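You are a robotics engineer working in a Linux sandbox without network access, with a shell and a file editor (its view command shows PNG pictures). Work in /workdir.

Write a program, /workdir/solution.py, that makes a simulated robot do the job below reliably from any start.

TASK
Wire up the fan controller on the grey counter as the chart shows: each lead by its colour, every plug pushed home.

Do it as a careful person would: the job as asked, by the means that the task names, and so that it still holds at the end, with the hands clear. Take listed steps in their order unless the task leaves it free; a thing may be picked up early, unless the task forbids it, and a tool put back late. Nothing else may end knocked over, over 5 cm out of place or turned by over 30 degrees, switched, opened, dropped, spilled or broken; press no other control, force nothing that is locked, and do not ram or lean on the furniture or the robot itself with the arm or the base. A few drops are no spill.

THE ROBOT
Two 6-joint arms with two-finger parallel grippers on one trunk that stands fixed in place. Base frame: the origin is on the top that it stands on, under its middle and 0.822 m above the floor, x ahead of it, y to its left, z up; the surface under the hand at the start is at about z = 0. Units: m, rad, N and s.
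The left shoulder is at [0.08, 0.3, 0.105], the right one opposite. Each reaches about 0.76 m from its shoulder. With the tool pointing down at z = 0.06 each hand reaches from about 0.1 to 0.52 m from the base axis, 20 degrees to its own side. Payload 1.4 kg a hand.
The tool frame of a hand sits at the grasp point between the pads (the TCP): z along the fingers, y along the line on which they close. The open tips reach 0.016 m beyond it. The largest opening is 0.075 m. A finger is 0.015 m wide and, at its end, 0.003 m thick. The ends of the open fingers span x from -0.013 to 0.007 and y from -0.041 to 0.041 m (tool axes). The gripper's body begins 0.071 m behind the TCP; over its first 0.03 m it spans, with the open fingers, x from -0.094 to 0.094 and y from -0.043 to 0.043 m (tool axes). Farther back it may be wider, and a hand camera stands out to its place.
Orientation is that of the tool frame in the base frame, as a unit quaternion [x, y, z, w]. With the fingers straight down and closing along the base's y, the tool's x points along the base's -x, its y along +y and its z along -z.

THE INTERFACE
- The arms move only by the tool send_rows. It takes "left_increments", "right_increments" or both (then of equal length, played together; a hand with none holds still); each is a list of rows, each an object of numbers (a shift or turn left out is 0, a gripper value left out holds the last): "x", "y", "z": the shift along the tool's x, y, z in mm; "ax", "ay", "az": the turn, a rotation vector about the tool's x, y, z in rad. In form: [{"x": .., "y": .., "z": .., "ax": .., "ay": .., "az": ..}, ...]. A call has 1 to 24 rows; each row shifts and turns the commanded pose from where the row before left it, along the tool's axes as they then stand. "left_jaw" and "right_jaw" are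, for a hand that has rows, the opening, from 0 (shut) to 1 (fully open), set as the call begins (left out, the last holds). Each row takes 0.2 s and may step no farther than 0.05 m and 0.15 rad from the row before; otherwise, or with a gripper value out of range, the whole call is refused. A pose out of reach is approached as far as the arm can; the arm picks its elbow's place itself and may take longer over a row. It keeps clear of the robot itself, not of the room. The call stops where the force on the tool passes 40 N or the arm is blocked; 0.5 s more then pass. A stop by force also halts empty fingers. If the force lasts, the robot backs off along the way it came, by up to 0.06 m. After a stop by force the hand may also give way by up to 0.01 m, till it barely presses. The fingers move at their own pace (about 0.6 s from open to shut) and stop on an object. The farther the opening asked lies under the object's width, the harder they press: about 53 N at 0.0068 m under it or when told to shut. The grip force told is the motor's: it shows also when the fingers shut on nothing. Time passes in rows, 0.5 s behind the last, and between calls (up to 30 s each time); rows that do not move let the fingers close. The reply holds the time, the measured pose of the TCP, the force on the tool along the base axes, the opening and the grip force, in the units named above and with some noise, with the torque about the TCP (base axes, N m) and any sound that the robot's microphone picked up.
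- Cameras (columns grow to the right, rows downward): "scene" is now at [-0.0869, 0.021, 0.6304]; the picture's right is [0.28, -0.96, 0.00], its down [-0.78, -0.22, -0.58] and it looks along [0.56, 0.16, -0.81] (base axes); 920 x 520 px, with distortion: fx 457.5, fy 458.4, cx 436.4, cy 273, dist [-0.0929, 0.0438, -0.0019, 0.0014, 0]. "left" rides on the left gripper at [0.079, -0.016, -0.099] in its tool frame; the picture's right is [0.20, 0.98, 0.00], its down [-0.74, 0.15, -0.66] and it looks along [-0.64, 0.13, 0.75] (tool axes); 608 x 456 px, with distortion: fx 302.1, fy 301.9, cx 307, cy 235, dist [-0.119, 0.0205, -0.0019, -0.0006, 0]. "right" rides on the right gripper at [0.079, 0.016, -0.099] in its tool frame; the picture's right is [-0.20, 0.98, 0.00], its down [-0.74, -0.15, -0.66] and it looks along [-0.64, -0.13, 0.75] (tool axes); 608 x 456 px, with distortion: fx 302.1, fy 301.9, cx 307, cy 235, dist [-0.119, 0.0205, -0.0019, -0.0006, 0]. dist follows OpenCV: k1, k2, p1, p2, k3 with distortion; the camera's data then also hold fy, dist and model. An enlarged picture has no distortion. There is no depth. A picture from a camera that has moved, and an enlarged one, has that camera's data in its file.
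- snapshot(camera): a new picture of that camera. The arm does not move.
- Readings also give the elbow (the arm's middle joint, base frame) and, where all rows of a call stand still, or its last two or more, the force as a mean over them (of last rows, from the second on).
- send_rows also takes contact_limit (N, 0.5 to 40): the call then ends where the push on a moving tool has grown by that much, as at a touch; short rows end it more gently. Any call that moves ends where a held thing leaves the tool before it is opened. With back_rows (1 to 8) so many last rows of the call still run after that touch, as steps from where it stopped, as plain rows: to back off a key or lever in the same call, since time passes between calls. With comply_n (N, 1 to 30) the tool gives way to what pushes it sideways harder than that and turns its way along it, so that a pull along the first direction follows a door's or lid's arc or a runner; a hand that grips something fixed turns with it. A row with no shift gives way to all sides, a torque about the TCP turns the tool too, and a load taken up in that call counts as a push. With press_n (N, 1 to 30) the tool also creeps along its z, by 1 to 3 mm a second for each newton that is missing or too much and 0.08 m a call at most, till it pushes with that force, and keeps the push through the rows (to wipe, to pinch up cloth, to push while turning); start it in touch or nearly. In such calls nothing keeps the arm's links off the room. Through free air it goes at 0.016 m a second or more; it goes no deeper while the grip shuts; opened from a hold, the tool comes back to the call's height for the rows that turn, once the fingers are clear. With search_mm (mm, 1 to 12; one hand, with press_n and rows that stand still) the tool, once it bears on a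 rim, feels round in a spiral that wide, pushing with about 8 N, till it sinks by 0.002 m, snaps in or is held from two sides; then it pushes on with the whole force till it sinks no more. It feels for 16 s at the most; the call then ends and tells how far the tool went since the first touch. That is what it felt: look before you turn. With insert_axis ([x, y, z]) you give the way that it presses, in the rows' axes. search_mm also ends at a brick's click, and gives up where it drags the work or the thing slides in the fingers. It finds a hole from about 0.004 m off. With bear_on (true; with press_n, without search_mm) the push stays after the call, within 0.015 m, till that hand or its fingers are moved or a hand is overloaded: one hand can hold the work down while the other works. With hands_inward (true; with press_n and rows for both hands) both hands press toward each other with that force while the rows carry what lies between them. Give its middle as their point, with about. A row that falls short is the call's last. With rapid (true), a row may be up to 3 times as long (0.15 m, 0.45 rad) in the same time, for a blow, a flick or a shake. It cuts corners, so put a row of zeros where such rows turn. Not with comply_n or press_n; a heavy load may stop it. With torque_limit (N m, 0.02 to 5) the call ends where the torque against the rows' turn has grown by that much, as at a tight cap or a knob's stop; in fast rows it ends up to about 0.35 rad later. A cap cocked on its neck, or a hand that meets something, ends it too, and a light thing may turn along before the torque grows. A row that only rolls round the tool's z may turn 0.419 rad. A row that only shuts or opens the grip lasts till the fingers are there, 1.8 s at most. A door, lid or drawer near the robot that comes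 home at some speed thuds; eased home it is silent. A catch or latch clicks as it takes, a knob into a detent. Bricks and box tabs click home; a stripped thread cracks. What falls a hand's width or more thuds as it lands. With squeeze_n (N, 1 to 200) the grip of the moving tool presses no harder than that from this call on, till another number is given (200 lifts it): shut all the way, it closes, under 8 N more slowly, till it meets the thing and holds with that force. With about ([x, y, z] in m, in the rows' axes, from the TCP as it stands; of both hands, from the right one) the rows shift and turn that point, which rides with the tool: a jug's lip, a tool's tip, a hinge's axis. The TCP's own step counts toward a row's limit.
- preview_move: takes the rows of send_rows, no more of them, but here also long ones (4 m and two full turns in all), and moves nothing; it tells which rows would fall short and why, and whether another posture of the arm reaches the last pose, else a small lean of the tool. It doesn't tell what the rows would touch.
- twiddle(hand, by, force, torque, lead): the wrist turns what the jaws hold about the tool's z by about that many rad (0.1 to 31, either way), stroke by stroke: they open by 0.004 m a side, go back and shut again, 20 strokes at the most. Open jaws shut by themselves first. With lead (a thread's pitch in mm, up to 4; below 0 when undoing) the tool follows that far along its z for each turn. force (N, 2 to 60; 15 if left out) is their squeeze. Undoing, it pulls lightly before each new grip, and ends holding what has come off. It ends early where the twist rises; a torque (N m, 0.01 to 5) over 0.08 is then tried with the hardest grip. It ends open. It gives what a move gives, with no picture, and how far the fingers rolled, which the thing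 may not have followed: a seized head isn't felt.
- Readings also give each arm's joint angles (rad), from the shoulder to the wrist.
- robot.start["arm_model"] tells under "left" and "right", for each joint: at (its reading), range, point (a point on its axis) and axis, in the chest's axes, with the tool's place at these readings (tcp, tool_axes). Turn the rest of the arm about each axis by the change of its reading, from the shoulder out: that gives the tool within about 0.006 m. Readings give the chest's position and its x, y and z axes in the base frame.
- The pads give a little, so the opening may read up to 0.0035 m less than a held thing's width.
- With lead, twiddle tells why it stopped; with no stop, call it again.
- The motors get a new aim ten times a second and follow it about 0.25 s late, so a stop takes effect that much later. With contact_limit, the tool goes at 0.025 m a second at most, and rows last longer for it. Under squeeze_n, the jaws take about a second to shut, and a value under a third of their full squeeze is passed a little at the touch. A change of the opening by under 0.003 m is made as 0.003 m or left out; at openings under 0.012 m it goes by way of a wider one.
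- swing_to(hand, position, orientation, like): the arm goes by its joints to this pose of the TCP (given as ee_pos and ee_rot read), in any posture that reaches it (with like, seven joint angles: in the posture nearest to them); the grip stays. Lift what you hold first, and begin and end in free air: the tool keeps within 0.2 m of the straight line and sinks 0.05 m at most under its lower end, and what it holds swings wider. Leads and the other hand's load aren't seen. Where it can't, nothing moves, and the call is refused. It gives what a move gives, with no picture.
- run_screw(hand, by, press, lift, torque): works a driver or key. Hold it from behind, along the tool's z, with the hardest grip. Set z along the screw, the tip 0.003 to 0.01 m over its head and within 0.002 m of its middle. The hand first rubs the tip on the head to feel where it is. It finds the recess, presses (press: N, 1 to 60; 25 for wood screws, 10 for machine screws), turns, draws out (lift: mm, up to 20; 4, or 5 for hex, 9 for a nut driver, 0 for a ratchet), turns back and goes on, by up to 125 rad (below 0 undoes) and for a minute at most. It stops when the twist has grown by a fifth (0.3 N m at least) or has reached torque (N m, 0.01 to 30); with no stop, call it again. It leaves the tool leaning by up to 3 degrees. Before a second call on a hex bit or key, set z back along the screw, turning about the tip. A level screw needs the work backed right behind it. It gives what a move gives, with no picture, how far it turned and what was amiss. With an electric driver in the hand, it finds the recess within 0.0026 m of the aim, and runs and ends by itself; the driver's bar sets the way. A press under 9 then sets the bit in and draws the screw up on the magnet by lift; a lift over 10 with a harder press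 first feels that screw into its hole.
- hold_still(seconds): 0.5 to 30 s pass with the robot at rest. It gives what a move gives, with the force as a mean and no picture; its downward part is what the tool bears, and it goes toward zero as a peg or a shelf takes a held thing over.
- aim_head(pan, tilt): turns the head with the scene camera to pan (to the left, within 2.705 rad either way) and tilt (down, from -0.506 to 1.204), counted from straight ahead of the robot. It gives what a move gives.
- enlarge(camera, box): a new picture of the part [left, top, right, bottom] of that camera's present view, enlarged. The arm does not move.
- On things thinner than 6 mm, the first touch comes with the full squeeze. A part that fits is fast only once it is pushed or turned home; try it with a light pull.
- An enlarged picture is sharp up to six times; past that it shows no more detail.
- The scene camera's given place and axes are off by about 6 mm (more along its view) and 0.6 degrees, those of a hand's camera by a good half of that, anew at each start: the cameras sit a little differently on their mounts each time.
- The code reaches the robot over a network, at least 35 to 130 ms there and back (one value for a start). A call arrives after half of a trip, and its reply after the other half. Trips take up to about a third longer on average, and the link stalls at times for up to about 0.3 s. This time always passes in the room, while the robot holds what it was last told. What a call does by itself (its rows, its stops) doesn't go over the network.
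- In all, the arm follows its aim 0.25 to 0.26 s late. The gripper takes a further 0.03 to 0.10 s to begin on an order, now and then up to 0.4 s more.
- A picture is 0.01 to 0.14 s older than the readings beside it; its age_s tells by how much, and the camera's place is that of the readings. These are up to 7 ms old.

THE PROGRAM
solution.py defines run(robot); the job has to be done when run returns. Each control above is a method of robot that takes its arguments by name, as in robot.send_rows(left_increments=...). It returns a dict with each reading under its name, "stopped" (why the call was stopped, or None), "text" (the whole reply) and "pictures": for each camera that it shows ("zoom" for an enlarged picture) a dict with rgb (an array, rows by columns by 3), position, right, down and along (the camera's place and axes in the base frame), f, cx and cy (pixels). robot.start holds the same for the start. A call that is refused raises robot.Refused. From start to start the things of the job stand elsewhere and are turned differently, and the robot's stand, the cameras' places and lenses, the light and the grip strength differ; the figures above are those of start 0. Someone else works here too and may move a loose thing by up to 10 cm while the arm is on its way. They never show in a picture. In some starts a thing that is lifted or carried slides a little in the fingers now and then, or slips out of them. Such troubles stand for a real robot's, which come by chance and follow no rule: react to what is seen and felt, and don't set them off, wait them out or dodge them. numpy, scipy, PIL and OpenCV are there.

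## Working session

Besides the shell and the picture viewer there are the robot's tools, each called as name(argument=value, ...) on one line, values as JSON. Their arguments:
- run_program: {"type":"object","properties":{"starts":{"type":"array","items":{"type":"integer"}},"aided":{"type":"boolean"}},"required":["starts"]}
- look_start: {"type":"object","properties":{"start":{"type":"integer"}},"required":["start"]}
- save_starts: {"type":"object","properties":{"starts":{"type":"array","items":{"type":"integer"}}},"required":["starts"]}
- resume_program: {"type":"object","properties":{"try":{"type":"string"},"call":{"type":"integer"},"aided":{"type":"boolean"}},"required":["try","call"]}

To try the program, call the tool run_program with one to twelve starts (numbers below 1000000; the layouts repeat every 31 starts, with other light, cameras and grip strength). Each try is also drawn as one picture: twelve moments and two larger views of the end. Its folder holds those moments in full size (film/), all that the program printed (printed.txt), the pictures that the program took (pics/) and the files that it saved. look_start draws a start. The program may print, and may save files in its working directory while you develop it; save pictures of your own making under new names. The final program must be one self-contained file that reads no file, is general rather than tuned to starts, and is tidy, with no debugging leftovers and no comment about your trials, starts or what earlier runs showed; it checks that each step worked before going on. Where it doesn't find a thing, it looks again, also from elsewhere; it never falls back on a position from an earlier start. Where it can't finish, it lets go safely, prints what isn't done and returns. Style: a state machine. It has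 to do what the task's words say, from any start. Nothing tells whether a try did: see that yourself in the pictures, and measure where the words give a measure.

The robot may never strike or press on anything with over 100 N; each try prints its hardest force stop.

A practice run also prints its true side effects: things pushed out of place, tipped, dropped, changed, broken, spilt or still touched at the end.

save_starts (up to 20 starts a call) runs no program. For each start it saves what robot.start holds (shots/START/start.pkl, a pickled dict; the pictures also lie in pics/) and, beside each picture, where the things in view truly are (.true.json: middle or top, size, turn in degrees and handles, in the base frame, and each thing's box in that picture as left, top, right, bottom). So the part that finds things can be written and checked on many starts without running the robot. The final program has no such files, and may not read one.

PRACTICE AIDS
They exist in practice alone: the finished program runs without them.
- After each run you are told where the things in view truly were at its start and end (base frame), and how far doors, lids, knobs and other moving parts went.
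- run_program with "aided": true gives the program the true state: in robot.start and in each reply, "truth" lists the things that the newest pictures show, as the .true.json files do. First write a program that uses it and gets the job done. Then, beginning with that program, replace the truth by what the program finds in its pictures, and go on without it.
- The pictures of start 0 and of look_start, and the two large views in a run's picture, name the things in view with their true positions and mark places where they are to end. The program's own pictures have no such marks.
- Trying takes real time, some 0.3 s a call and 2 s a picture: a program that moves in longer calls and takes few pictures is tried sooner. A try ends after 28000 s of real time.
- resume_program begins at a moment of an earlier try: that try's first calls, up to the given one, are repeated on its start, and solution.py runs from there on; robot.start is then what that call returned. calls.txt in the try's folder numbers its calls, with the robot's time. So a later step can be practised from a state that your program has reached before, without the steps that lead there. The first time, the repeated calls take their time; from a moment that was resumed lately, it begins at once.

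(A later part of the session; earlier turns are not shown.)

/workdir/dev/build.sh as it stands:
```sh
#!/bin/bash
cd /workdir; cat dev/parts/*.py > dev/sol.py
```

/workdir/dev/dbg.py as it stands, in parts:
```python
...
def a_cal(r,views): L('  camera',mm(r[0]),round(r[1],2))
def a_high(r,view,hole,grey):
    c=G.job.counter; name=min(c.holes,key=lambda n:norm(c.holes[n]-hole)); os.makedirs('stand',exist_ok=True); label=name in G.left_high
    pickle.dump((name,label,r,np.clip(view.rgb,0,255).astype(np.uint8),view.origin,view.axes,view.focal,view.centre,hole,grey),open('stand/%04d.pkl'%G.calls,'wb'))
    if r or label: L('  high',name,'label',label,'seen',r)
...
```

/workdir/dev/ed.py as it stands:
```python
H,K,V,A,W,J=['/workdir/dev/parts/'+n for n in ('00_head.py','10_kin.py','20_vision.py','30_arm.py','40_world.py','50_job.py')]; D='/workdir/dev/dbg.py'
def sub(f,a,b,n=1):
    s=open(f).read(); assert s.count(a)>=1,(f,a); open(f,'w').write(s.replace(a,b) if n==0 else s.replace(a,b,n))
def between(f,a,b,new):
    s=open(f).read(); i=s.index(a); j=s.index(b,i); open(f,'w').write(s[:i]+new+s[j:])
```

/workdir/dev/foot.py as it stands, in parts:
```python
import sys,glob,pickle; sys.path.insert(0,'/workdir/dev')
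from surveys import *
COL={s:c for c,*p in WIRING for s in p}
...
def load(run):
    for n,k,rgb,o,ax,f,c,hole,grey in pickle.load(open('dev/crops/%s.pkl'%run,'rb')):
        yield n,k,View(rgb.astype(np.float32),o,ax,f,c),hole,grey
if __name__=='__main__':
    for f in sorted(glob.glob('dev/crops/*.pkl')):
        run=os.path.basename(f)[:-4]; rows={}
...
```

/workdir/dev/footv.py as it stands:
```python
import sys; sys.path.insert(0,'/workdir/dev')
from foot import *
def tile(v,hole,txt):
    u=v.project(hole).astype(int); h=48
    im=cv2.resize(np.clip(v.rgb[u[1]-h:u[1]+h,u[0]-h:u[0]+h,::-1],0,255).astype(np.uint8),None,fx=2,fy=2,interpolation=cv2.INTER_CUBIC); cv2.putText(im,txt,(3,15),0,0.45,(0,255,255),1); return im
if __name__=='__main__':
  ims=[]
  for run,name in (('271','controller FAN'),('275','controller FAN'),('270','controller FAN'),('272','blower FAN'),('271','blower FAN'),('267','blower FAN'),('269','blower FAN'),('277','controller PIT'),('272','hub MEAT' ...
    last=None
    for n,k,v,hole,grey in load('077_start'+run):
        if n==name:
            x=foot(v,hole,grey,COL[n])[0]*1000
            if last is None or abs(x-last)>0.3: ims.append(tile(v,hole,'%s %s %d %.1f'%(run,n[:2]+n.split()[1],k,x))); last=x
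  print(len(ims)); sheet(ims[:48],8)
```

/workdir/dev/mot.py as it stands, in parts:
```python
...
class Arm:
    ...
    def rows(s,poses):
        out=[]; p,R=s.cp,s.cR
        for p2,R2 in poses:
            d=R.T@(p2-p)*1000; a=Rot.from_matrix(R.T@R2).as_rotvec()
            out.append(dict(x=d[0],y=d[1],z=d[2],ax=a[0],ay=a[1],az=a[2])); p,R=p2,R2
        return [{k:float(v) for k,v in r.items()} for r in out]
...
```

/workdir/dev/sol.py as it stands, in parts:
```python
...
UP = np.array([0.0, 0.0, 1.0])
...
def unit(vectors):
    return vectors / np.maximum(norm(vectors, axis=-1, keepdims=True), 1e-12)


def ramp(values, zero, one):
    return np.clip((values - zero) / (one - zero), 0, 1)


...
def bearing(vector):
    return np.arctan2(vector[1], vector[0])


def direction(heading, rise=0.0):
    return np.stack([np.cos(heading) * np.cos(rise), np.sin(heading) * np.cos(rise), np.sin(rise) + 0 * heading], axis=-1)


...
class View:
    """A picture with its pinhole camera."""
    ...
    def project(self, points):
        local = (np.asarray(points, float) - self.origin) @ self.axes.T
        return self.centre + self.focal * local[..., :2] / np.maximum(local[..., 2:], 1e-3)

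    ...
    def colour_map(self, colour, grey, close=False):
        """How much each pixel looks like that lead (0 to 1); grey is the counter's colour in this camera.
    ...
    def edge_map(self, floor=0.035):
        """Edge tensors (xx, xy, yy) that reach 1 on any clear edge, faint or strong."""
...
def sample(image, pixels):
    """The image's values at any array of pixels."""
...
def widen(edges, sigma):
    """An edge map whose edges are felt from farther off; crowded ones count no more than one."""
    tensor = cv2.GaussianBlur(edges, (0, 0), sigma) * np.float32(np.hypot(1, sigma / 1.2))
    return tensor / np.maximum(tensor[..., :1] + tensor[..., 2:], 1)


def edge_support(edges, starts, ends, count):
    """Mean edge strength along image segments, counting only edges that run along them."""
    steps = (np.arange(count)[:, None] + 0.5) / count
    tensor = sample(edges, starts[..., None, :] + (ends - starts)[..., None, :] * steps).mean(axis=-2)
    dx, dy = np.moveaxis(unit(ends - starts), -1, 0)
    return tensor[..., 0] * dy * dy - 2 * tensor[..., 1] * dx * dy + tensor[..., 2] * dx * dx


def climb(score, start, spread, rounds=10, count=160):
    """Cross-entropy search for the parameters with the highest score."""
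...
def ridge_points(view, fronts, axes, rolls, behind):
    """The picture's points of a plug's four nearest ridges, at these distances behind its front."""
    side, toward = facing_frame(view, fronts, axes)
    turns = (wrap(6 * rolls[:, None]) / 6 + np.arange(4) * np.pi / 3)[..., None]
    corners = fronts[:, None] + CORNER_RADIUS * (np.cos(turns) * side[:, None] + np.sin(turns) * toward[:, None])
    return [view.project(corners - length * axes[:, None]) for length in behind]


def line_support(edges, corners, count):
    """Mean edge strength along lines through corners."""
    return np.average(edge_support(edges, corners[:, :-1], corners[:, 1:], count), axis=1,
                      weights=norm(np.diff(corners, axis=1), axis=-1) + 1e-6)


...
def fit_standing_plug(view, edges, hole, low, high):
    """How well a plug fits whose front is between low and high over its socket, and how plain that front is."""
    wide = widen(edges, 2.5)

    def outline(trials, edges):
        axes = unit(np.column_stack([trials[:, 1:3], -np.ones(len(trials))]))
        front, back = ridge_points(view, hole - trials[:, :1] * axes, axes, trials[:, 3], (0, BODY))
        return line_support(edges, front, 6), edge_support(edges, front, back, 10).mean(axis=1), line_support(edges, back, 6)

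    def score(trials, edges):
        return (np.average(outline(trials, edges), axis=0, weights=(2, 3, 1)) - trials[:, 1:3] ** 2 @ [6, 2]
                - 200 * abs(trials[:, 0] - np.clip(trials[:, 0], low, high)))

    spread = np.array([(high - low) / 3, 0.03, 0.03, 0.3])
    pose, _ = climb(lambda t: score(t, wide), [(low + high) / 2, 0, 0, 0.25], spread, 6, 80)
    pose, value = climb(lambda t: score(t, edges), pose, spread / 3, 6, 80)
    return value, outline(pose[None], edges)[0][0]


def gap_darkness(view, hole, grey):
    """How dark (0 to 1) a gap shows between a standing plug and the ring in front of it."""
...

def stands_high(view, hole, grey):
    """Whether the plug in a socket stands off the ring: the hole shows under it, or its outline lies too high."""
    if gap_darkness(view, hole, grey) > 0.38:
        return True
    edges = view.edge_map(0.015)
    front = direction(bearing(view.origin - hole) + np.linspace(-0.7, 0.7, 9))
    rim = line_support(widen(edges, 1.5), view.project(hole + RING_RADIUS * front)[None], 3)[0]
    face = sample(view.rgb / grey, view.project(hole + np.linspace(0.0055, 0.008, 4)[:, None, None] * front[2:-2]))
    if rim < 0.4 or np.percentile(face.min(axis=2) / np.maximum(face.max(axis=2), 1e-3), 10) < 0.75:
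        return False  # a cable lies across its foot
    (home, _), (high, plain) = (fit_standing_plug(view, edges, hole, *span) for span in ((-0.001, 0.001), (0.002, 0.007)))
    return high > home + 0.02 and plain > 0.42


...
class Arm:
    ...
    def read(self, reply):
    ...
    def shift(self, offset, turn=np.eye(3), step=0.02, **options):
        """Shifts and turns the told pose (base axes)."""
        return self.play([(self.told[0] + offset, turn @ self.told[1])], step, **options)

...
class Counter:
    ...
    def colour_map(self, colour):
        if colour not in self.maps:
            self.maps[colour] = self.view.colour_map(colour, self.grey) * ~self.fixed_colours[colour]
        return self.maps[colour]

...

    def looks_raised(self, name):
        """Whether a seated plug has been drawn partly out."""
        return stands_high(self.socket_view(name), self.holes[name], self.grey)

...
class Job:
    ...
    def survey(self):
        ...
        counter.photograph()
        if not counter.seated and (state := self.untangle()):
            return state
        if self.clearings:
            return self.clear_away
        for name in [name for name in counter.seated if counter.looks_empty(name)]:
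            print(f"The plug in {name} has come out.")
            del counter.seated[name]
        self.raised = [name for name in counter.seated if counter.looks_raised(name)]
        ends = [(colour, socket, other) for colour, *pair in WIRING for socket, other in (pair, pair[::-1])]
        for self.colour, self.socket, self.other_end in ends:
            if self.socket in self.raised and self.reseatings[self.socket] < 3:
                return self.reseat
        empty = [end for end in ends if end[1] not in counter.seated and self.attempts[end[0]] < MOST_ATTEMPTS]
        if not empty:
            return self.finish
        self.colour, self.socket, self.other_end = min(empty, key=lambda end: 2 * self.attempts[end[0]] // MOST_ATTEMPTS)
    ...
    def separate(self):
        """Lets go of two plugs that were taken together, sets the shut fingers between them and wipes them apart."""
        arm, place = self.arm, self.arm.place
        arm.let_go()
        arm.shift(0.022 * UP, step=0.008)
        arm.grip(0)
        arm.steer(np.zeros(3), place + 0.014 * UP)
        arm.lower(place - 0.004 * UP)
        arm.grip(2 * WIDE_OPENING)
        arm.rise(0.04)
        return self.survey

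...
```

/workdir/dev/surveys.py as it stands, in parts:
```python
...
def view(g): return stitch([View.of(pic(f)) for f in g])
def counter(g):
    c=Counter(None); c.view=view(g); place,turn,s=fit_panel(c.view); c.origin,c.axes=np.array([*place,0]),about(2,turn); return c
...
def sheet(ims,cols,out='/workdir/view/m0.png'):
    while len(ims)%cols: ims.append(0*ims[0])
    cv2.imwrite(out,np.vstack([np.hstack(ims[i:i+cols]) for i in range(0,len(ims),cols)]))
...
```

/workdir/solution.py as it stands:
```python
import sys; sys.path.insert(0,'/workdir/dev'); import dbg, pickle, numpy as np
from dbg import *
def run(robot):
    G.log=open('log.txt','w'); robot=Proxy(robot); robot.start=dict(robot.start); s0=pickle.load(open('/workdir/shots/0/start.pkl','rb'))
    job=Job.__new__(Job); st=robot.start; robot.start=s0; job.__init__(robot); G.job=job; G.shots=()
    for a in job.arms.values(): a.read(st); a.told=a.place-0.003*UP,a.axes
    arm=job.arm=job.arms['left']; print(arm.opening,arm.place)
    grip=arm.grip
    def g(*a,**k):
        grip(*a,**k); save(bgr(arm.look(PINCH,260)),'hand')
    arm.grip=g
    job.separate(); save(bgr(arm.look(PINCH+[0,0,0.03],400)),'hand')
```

View /workdir/view/m0.png

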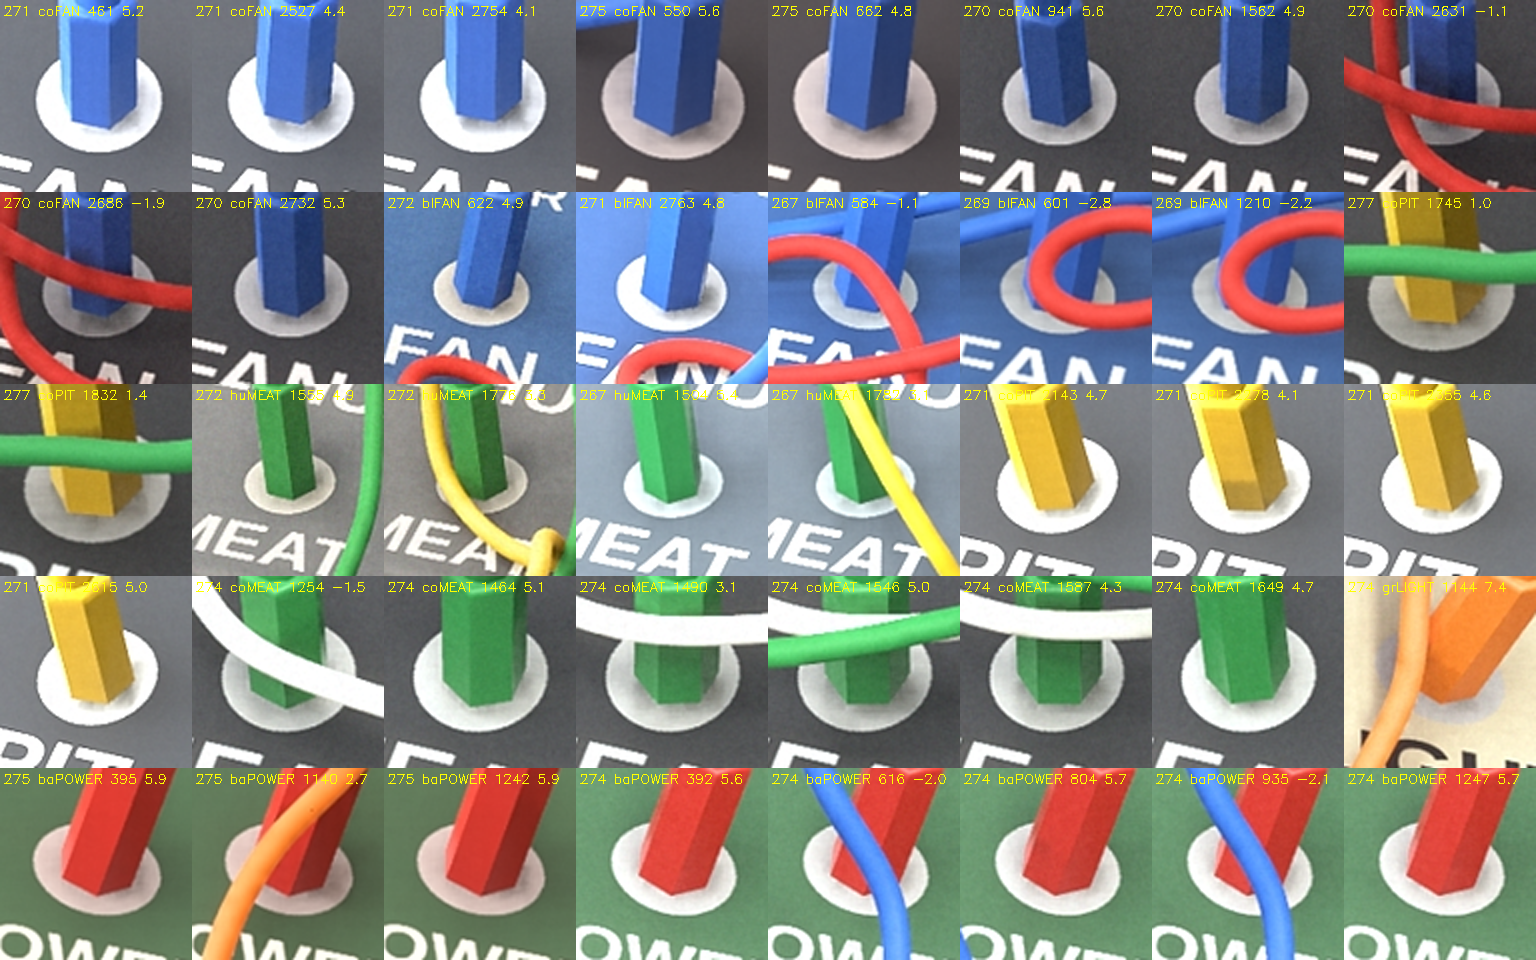

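```bash
cd /workdir; cat > dev/foot2.py <<'E'
import sys; sys.path.insert(0,'/workdir/dev')
from foot import *
def fit(view,hole,low=-0.001,high=0.004):
    edges=view.edge_map(0.015); wide = widen(edges, 2.5)
    def outline(trials, edges):
        axes = unit(np.column_stack([trials[:, 1:3], -np.ones(len(trials))]))
        front, back = ridge_points(view, hole - trials[:, :1] * axes, axes, trials[:, 3], (0, BODY))
        return line_support(edges, front, 6), edge_support(edges, front, back, 10).mean(axis=1), line_support(edges, back, 6)
    def score(trials, edges):
        return (np.average(outline(trials, edges), axis=0, weights=(2, 3, 1)) - trials[:, 1:3] ** 2 @ [6, 2]
                - 200 * abs(trials[:, 0] - np.clip(trials[:, 0], low, high)))
    spread = np.array([(high - low) / 3, 0.03, 0.03, 0.3])
    pose, _ = climb(lambda t: score(t, wide), [0.0005, 0, 0, 0.25], spread, 6, 100)
    pose, value = climb(lambda t: score(t, edges), pose, spread / 3, 6, 100)
    return pose[0], value, outline(pose[None], edges)[0][0]
def chroma_foot(view,hole,grey,colour):
    sight=view.origin-hole; toward,along=direction(bearing(sight)),np.arange(-0.001,0.0086,0.0002); across=np.linspace(-0.003,0.003,13)
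    pixels=view.project(hole+along[:,None,None]*toward+across[:,None]*np.cross(UP,toward))
    chroma=np.ptp(sample(view.rgb/grey,pixels),axis=2); mask=sample(view.colour_map(colour,grey,True),pixels)
    if mask[:8].mean()<0.85: return None
    body=ramp(chroma/np.median(chroma[:8],axis=0),0.3,0.7)
    return (RADIUS-(along[0]+body.mean(axis=1).sum()*0.0002))*sight[2]/norm(sight[:2])
if __name__=='__main__':
  for f in sorted(glob.glob('dev/crops/*.pkl')):
    run=os.path.basename(f)[:-4]; rows={}; rows2={}
    for n,k,v,hole,grey in load(run):
        h,s,p=fit(v,hole); rows.setdefault(n,[]).append((round(h*1000,1),round(p,2)))
        if COL[n]!='white' and (x:=chroma_foot(v,hole,grey,COL[n])) is not None: rows2.setdefault(n,[]).append(round(x*1000,1))
    for n in SOCKETS:
        r=rows[n]; r=['%.1f(%d)'%(x[0],x[1]*10) for i,x in enumerate(r) if i==0 or abs(x[0]-r[i-1][0])>0.35 or i==len(r)-1]
        q=rows2.get(n,[]); q=[x for i,x in enumerate(q) if i==0 or abs(x-q[i-1])>0.25 or i==len(q)-1]
        print(run[-3:],(n[:2]+n.split()[1]).ljust(7),*r[:9],'|',*q[:9])
E
time python dev/foot2.py
```

```text
267 coPIT   -0.2(6) -0.3(6) | 0.2 0.1
267 coMEAT  -0.5(7) -0.5(8) | 0.2 0.2
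267 coALARM 0.1(5) -0.1(5) |
267 coFAN   -0.3(6) -0.4(6) | 0.1 0.2
267 coPOWER -0.4(7) -0.3(8) | 0.1 0.2
267 huPIT   -0.1(7) | 0.0
267 huMEAT  -0.3(7) -0.4(5) | 0.1 0.1
267 buALARM 0.0(5) -0.2(5) |
267 blFAN   -0.2(5) -0.2(5) |
267 baPOWER -0.3(8) -0.2(8) | 0.1 0.1
267 baLIGHT -0.5(8) -0.3(8) | -0.1 -0.1
267 grLIGHT -0.3(7) -0.3(7) | 0.1 0.1
269 coPIT   -0.2(6) -0.2(6) | 0.2 0.2
269 coMEAT  -0.1(6) -0.1(6) | 0.5 0.4
269 coALARM 0.3(5) -0.1(5) -0.0(5) |
269 coFAN   -0.2(8) -0.2(8) | 0.4 0.5
269 coPOWER -0.1(7) -0.2(7) | 0.4 0.3
269 huPIT   0.2(4) | -1.8
269 huMEAT  -0.1(7) -0.1(8) | 0.3 0.3
269 buALARM -0.0(2) -0.2(4) |
269 blFAN   -0.5(3) 0.3(3) 0.9(4) 0.3(3) -0.3(3) 1.0(4) -0.5(2) |
269 baPOWER -0.2(8) -0.2(8) | 0.1 0.0
269 baLIGHT -0.2(7) -0.1(7) | 0.1 0.0
269 grLIGHT -0.3(7) -0.2(8) | 0.0 0.0
270 coPIT   -0.4(7) -0.3(7) | 0.1 0.1
270 coMEAT  -0.2(3) -0.3(6) | -3.5 -3.1 0.3 0.3
270 coALARM 0.1(4) -0.2(3) |
270 coFAN   -0.4(7) 0.3(5) -0.2(6) | 0.1 0.9 0.5 0.5
270 coPOWER -0.1(6) -0.3(6) | 0.4 -3.4 -0.9 0.4
270 huPIT   -0.2(6) -0.2(6) | 0.2 0.2
270 huMEAT  -0.1(7) -0.1(7) | 0.4 0.4
270 buALARM 0.4(3) -0.3(2) -0.3(2) |
270 blFAN   -0.4(7) -0.4(7) | 0.0 -0.0
270 baPOWER -0.2(7) | 0.2
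270 baLIGHT -0.1(7) -0.1(7) | 0.2 0.3
270 grLIGHT -0.2(8) -0.1(7) | 0.2 0.3
271 coPIT   -0.0(6) -0.1(6) | 0.5 0.2
271 coMEAT  0.0(7) -0.0(7) | 0.8 0.7
271 coALARM -0.0(3) -0.2(2) -1.0(2) -0.2(1) -0.3(3) |
271 coFAN   -0.0(6) 1.5(5) 1.7(5) | 0.6 1.9 2.5
271 coPOWER -0.1(6) -0.2(6) | 0.3 0.4
271 huPIT   -0.1(5) -0.2(5) | 0.2 0.1
271 huMEAT  0.0(7) -0.0(6) | 0.4 0.0 0.1
271 buALARM -1.0(2) -0.4(2) -0.2(2) |
271 blFAN   0.3(6) | 1.0
271 baPOWER -0.0(7) -0.1(7) | 0.4 0.2
271 baLIGHT -0.1(7) -0.1(7) | 0.3 0.3
271 grLIGHT -0.0(7) -0.1(7) | 0.3 0.3
272 coPIT   -0.2(6) -0.2(6) | 0.2 0.3
272 coMEAT  0.1(6) -0.0(6) | 0.7 0.5
272 coALARM -0.6(2) 0.5(4) 4.0(3) 3.6(3) 2.7(3) 2.8(3) |
272 coFAN   -0.2(7) -0.3(7) | 0.2 0.2
272 coPOWER -0.3(7) -0.1(6) | 0.3 0.3
272 huPIT   -0.2(7) | 0.0
272 huMEAT  -0.0(8) -0.3(6) | 0.5 -0.5
272 buALARM 0.2(4) 0.1(4) |
272 blFAN   0.5(7) 0.6(7) | 1.1 1.0
272 baPOWER -0.1(8) -0.1(8) | 0.2 0.2
272 baLIGHT -0.0(8) -0.0(8) | 0.2 0.2
272 grLIGHT -0.2(7) -0.2(7) | 0.0 0.0
274 coPIT   0.0(6) 0.1(7) | 0.4 0.5
274 coMEAT  -0.0(4) 0.6(7) 0.4(7) | 0.5 1.2 0.9
274 coALARM 0.3(4) -1.0(2) -0.5(3) -1.0(6) -1.0(3) |
274 coFAN   -0.2(7) -0.2(7) | 0.4 0.5
274 coPOWER -0.1(7) 0.0(8) | 0.5 0.6
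274 huPIT   0.1(5) |
274 huMEAT  0.0(7) -0.0(8) | 0.5 0.4
274 buALARM 0.5(5) 0.1(4) 0.0(5) |
274 blFAN   0.0(8) 0.1(8) | 0.3 0.3
274 baPOWER -0.1(7) -0.1(7) | 0.2 0.2
274 baLIGHT -0.1(7) -0.1(7) | 0.1 0.1
274 grLIGHT -0.2(5) -0.2(5) | -1.2 -1.2
275 coPIT   -0.5(5) -0.3(5) | -0.0 0.1
275 coMEAT  -0.2(6) -0.4(6) | 0.5 0.2 0.2
275 coALARM -0.3(4) -0.3(5) |
275 coFAN   -0.4(7) 0.5(7) 0.5(7) | 0.1 1.3 1.3
275 coPOWER -0.4(6) -0.4(6) | 0.0 0.0
275 huPIT   -0.3(6) | -0.0
275 huMEAT  -0.4(7) -0.3(7) | 0.1 0.1
275 buALARM -0.2(4) -0.2(3) |
275 blFAN   -0.2(7) -0.2(7) | 0.3 0.3
275 baPOWER -0.2(7) -0.4(7) | -0.0 -0.0
275 baLIGHT -0.2(8) -0.3(8) | -0.2 -0.0
275 grLIGHT -0.3(7) -0.3(7) | -0.1 -0.1
276 coPIT   -0.1(7) -0.1(7) | 0.1 0.1
276 coMEAT  -0.0(7) -0.2(6) | 0.3 0.1
276 coALARM -1.0(2) -0.4(3) -0.9(2) -0.4(2) -1.0(2) -0.5(2) -1.0(3) -1.0(2) |
276 coFAN   -0.2(7) -0.1(7) | 0.3 0.3
276 coPOWER -0.4(7) -0.0(7) | 0.1 0.3
276 huPIT   0.1(7) | 0.1
276 huMEAT  -0.0(7) -0.0(7) | 0.2 0.2
276 buALARM -0.3(2) -0.5(2) |
276 blFAN   -0.1(7) -0.1(7) | 0.2 0.2
276 baPOWER -0.0(7) -0.1(7) | 0.2 0.2
276 baLIGHT -0.2(7) -0.1(8) | 0.2 0.1
276 grLIGHT -0.1(7) -0.2(7) | 0.2 0.2
277 coPIT   -0.1(6) -0.1(7) | 0.4 0.2
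277 coMEAT  -0.5(6) -0.1(6) 0.3(3) -0.3(5) -0.2(6) | -0.2 0.5 -2.8 0.1 0.2
277 coALARM -0.1(4) -1.0(5) -1.0(4) |
277 coFAN   -0.5(7) -0.4(6) | 0.1 0.1
277 coPOWER -0.4(7) -0.2(6) | 0.1 0.1
277 huPIT   -0.2(7) | -0.0
277 huMEAT  -0.2(6) -0.4(5) | 0.2 0.2
277 buALARM -0.7(2) -0.5(3) -0.5(4) |
277 blFAN   -0.3(7) -0.2(7) | 0.0 0.0
277 baPOWER -0.2(7) -0.3(7) | 0.1 0.1
277 baLIGHT -0.2(7) -0.3(8) | 0.0 -0.0
277 grLIGHT -0.4(7) -0.4(7) | -0.1 -0.1
real	0m22.776s
user	0m21.781s
sys	0m1.134s
```

```bash
cd /workdir; python - <<'E'
import sys; sys.path.insert(0,'dev')
from ed import *
sub(V,'''    """How well a plug fits whose front is between low and high over its socket, and how plain that front is."""''',
'''    """How well a plug fits whose front is between low and high over its socket; how plain that front is, and how high."""''')
sub(V,'''    pose, _ = climb(lambda t: score(t, wide), [(low + high) / 2, 0, 0, 0.25], spread, 6, 80)
    pose, value = climb(lambda t: score(t, edges), pose, spread / 3, 6, 80)
    return value, outline(pose[None], edges)[0][0]''','''    pose, _ = climb(lambda t: score(t, wide), [(low + high) / 2, 0, 0, 0.25], spread, 6, 100)
    pose, value = climb(lambda t: score(t, edges), pose, spread / 3, 6, 100)
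    return value, outline(pose[None], edges)[0][0], pose[0]''')
sub(V,'''def stands_high(view, hole, grey):''','''def stands_high(view, hole, grey, tolerance):''')
sub(V,'''    if gap_darkness(view, hole, grey) > 0.38:
        return True
    edges = view.edge_map(0.015)
''','''    edges = view.edge_map(0.015)
    _, plain, height = fit_standing_plug(view, edges, hole, -0.001, 0.003)
    if plain > 0.5 and height > tolerance or gap_darkness(view, hole, grey) > 0.38:
        return True
''')
sub(V,'''    (home, _), (high, plain) = (fit_standing_plug(view, edges, hole, *span) for span in ((-0.001, 0.001), (0.002, 0.007)))
''','''    home = fit_standing_plug(view, edges, hole, -0.001, 0.001)[0]
    high, plain, _ = fit_standing_plug(view, edges, hole, 0.002, 0.007)
''')
sub(W,'''    def looks_raised(self, name):''','''    def looks_raised(self, name, tolerance):''')
sub(W,'''self.holes[name], self.grey)''','''self.holes[name], self.grey, tolerance)''')
sub(J,'''        self.raised = [name for name in counter.seated if counter.looks_raised(name)]''','''        self.raised = [name for name in counter.seated if counter.looks_raised(name, 0.0003 * (1.5 + self.reseatings[name]))]''')
sub(J,'''arm.shift(0.022 * UP, step=0.008)''','''arm.shift(0.03 * UP, step=0.008)''')
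sub(D,'def a_high(r,view,hole,grey):','def a_high(r,view,hole,grey,tol):')
E
sh dev/build.sh; awk 'length>125{print FILENAME": "FNR": "length}' dev/sol.py; cat > dev/foot3.py <<'E'
import sys; sys.path.insert(0,'/workdir/dev')
from footv import *
ims=[]; tot=0
for f in sorted(glob.glob('dev/crops/*.pkl')):
    run=os.path.basename(f)[:-4]; seen={}
    for n,k,v,hole,grey in load(run):
        tot+=1
        if stands_high(v,hole,grey,0.00045):
            seen.setdefault(n,[]).append(k)
            if len(seen[n])==1: ims.append(tile(v,hole,'%s %s %d'%(run[-3:],n[:2]+n.split()[1],k)))
        if run[-3:]=='272' and n=='controller ALARM': last=tile(v,hole,'272 last')
    print(run,seen)
ims.append(last); hit=[0,0,0,0]
for f in sorted(glob.glob('runs/074_*/stand/*.pkl')):
    n,label,r,rgb,o,ax,fo,c,hole,grey=pickle.load(open(f,'rb')); v=View(rgb.astype(np.float32),o,ax,fo,c); s=bool(stands_high(v,hole,grey,0.00045)); hit[2*label+s]+=1
    if s and not label and len(ims)<32: ims.append(tile(v,hole,f[14:17]+n[:2]+n.split()[1]+f[-8:-4]))
    if label and not s: print('missed',f,n,r)
print(tot,hit); sheet(ims,8)
E
time python dev/foot3.py
```

```text
077_start267 {}
077_start269 {}
077_start270 {'controller FAN': [2631]}
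077_start271 {'controller FAN': [2527, 2608, 2632, 2754]}
077_start272 {'blower FAN': [622, 660, 763, 800, 897, 936, 1020, 1142, 1420, 1465, 1549, 1592, 1674, 1770]}
077_start274 {'controller ALARM': [1460], 'controller MEAT': [1649, 1715]}
077_start275 {'controller FAN': [662, 765, 805, 840, 970, 1011, 1052, 1141, 1243, 1286, 1404, 1546, 1591, 1702, 1799]}
077_start276 {'controller MEAT': [1276, 1318, 1360, 1402, 1445]}
077_start277 {}
missed runs/074_start251/stand/1737.pkl controller MEAT False
missed runs/074_start252/stand/0915.pkl controller ALARM False
1436 [1413, 22, 2, 164]
real	1m8.124s
user	1m4.550s
sys	0m1.221s
```

View /workdir/view/m0.png

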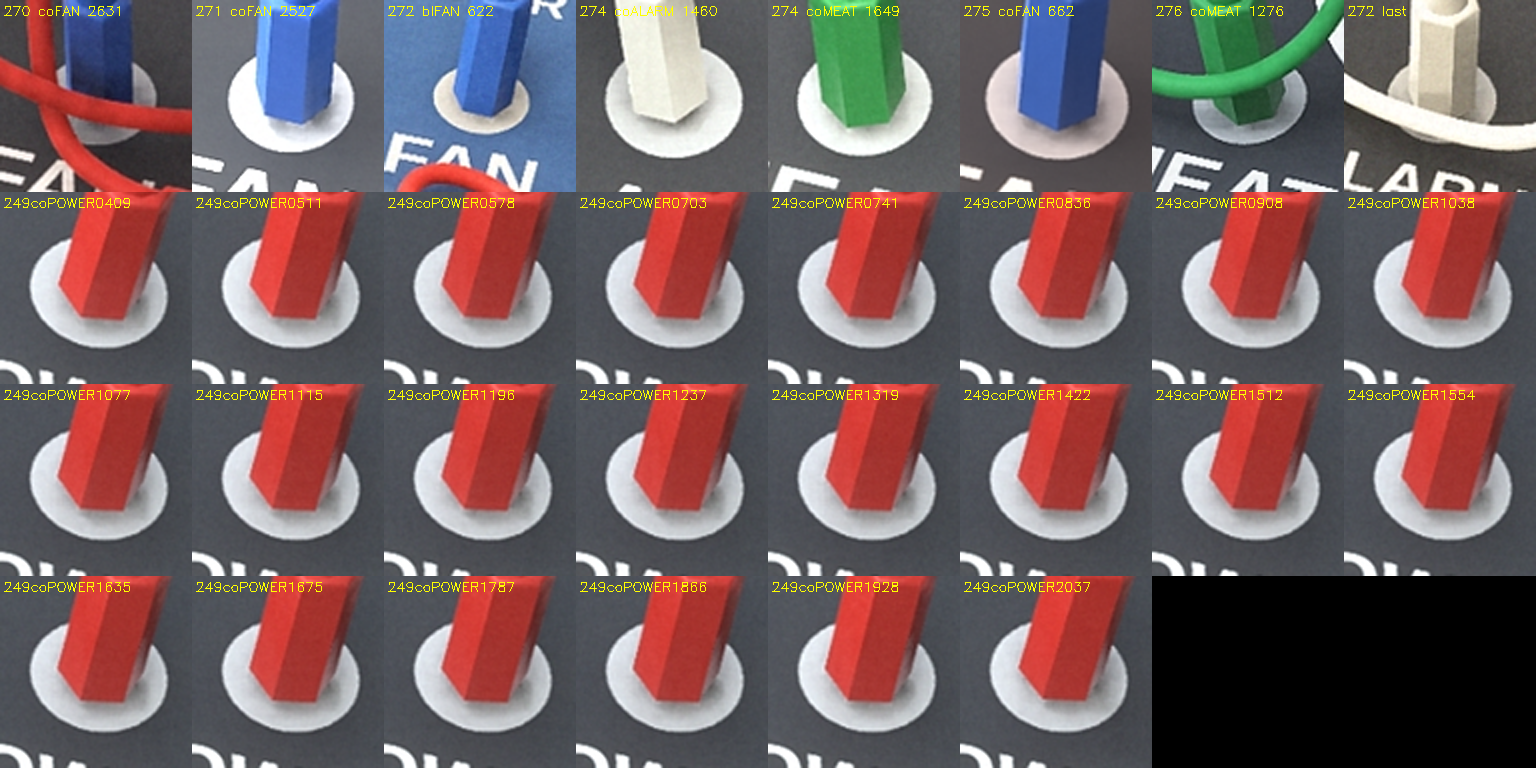

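```bash
cd /workdir; cp dev/sol.py solution.py; cp solution.py dev/solution_079.py; rm -rf dev/parts_079; cp -r dev/parts dev/parts_079; python -c "import ast;ast.parse(open('solution.py').read())"; grep -n "open(\|import " solution.py; free -g | head -2; df -h /workdir | tail -1
```

```text
2:import re
3:from contextlib import suppress
4:from dataclasses import dataclass, replace
5:from itertools import combinations, pairwise, permutations, product
7:import cv2
8:import numpy as np
9:from numpy.linalg import norm
10:from scipy.spatial.transform import Rotation
1111:    def in_the_open(self, plug):
1478:        return self.counter.in_the_open(other) and (far and not clinging or norm(other.centre - plug.centre) > 0.11)
               total        used        free      shared  buff/cache   available
Mem:               3           0           2           0           1           3
/dev/vda        252G   41G   41G  51% /
```

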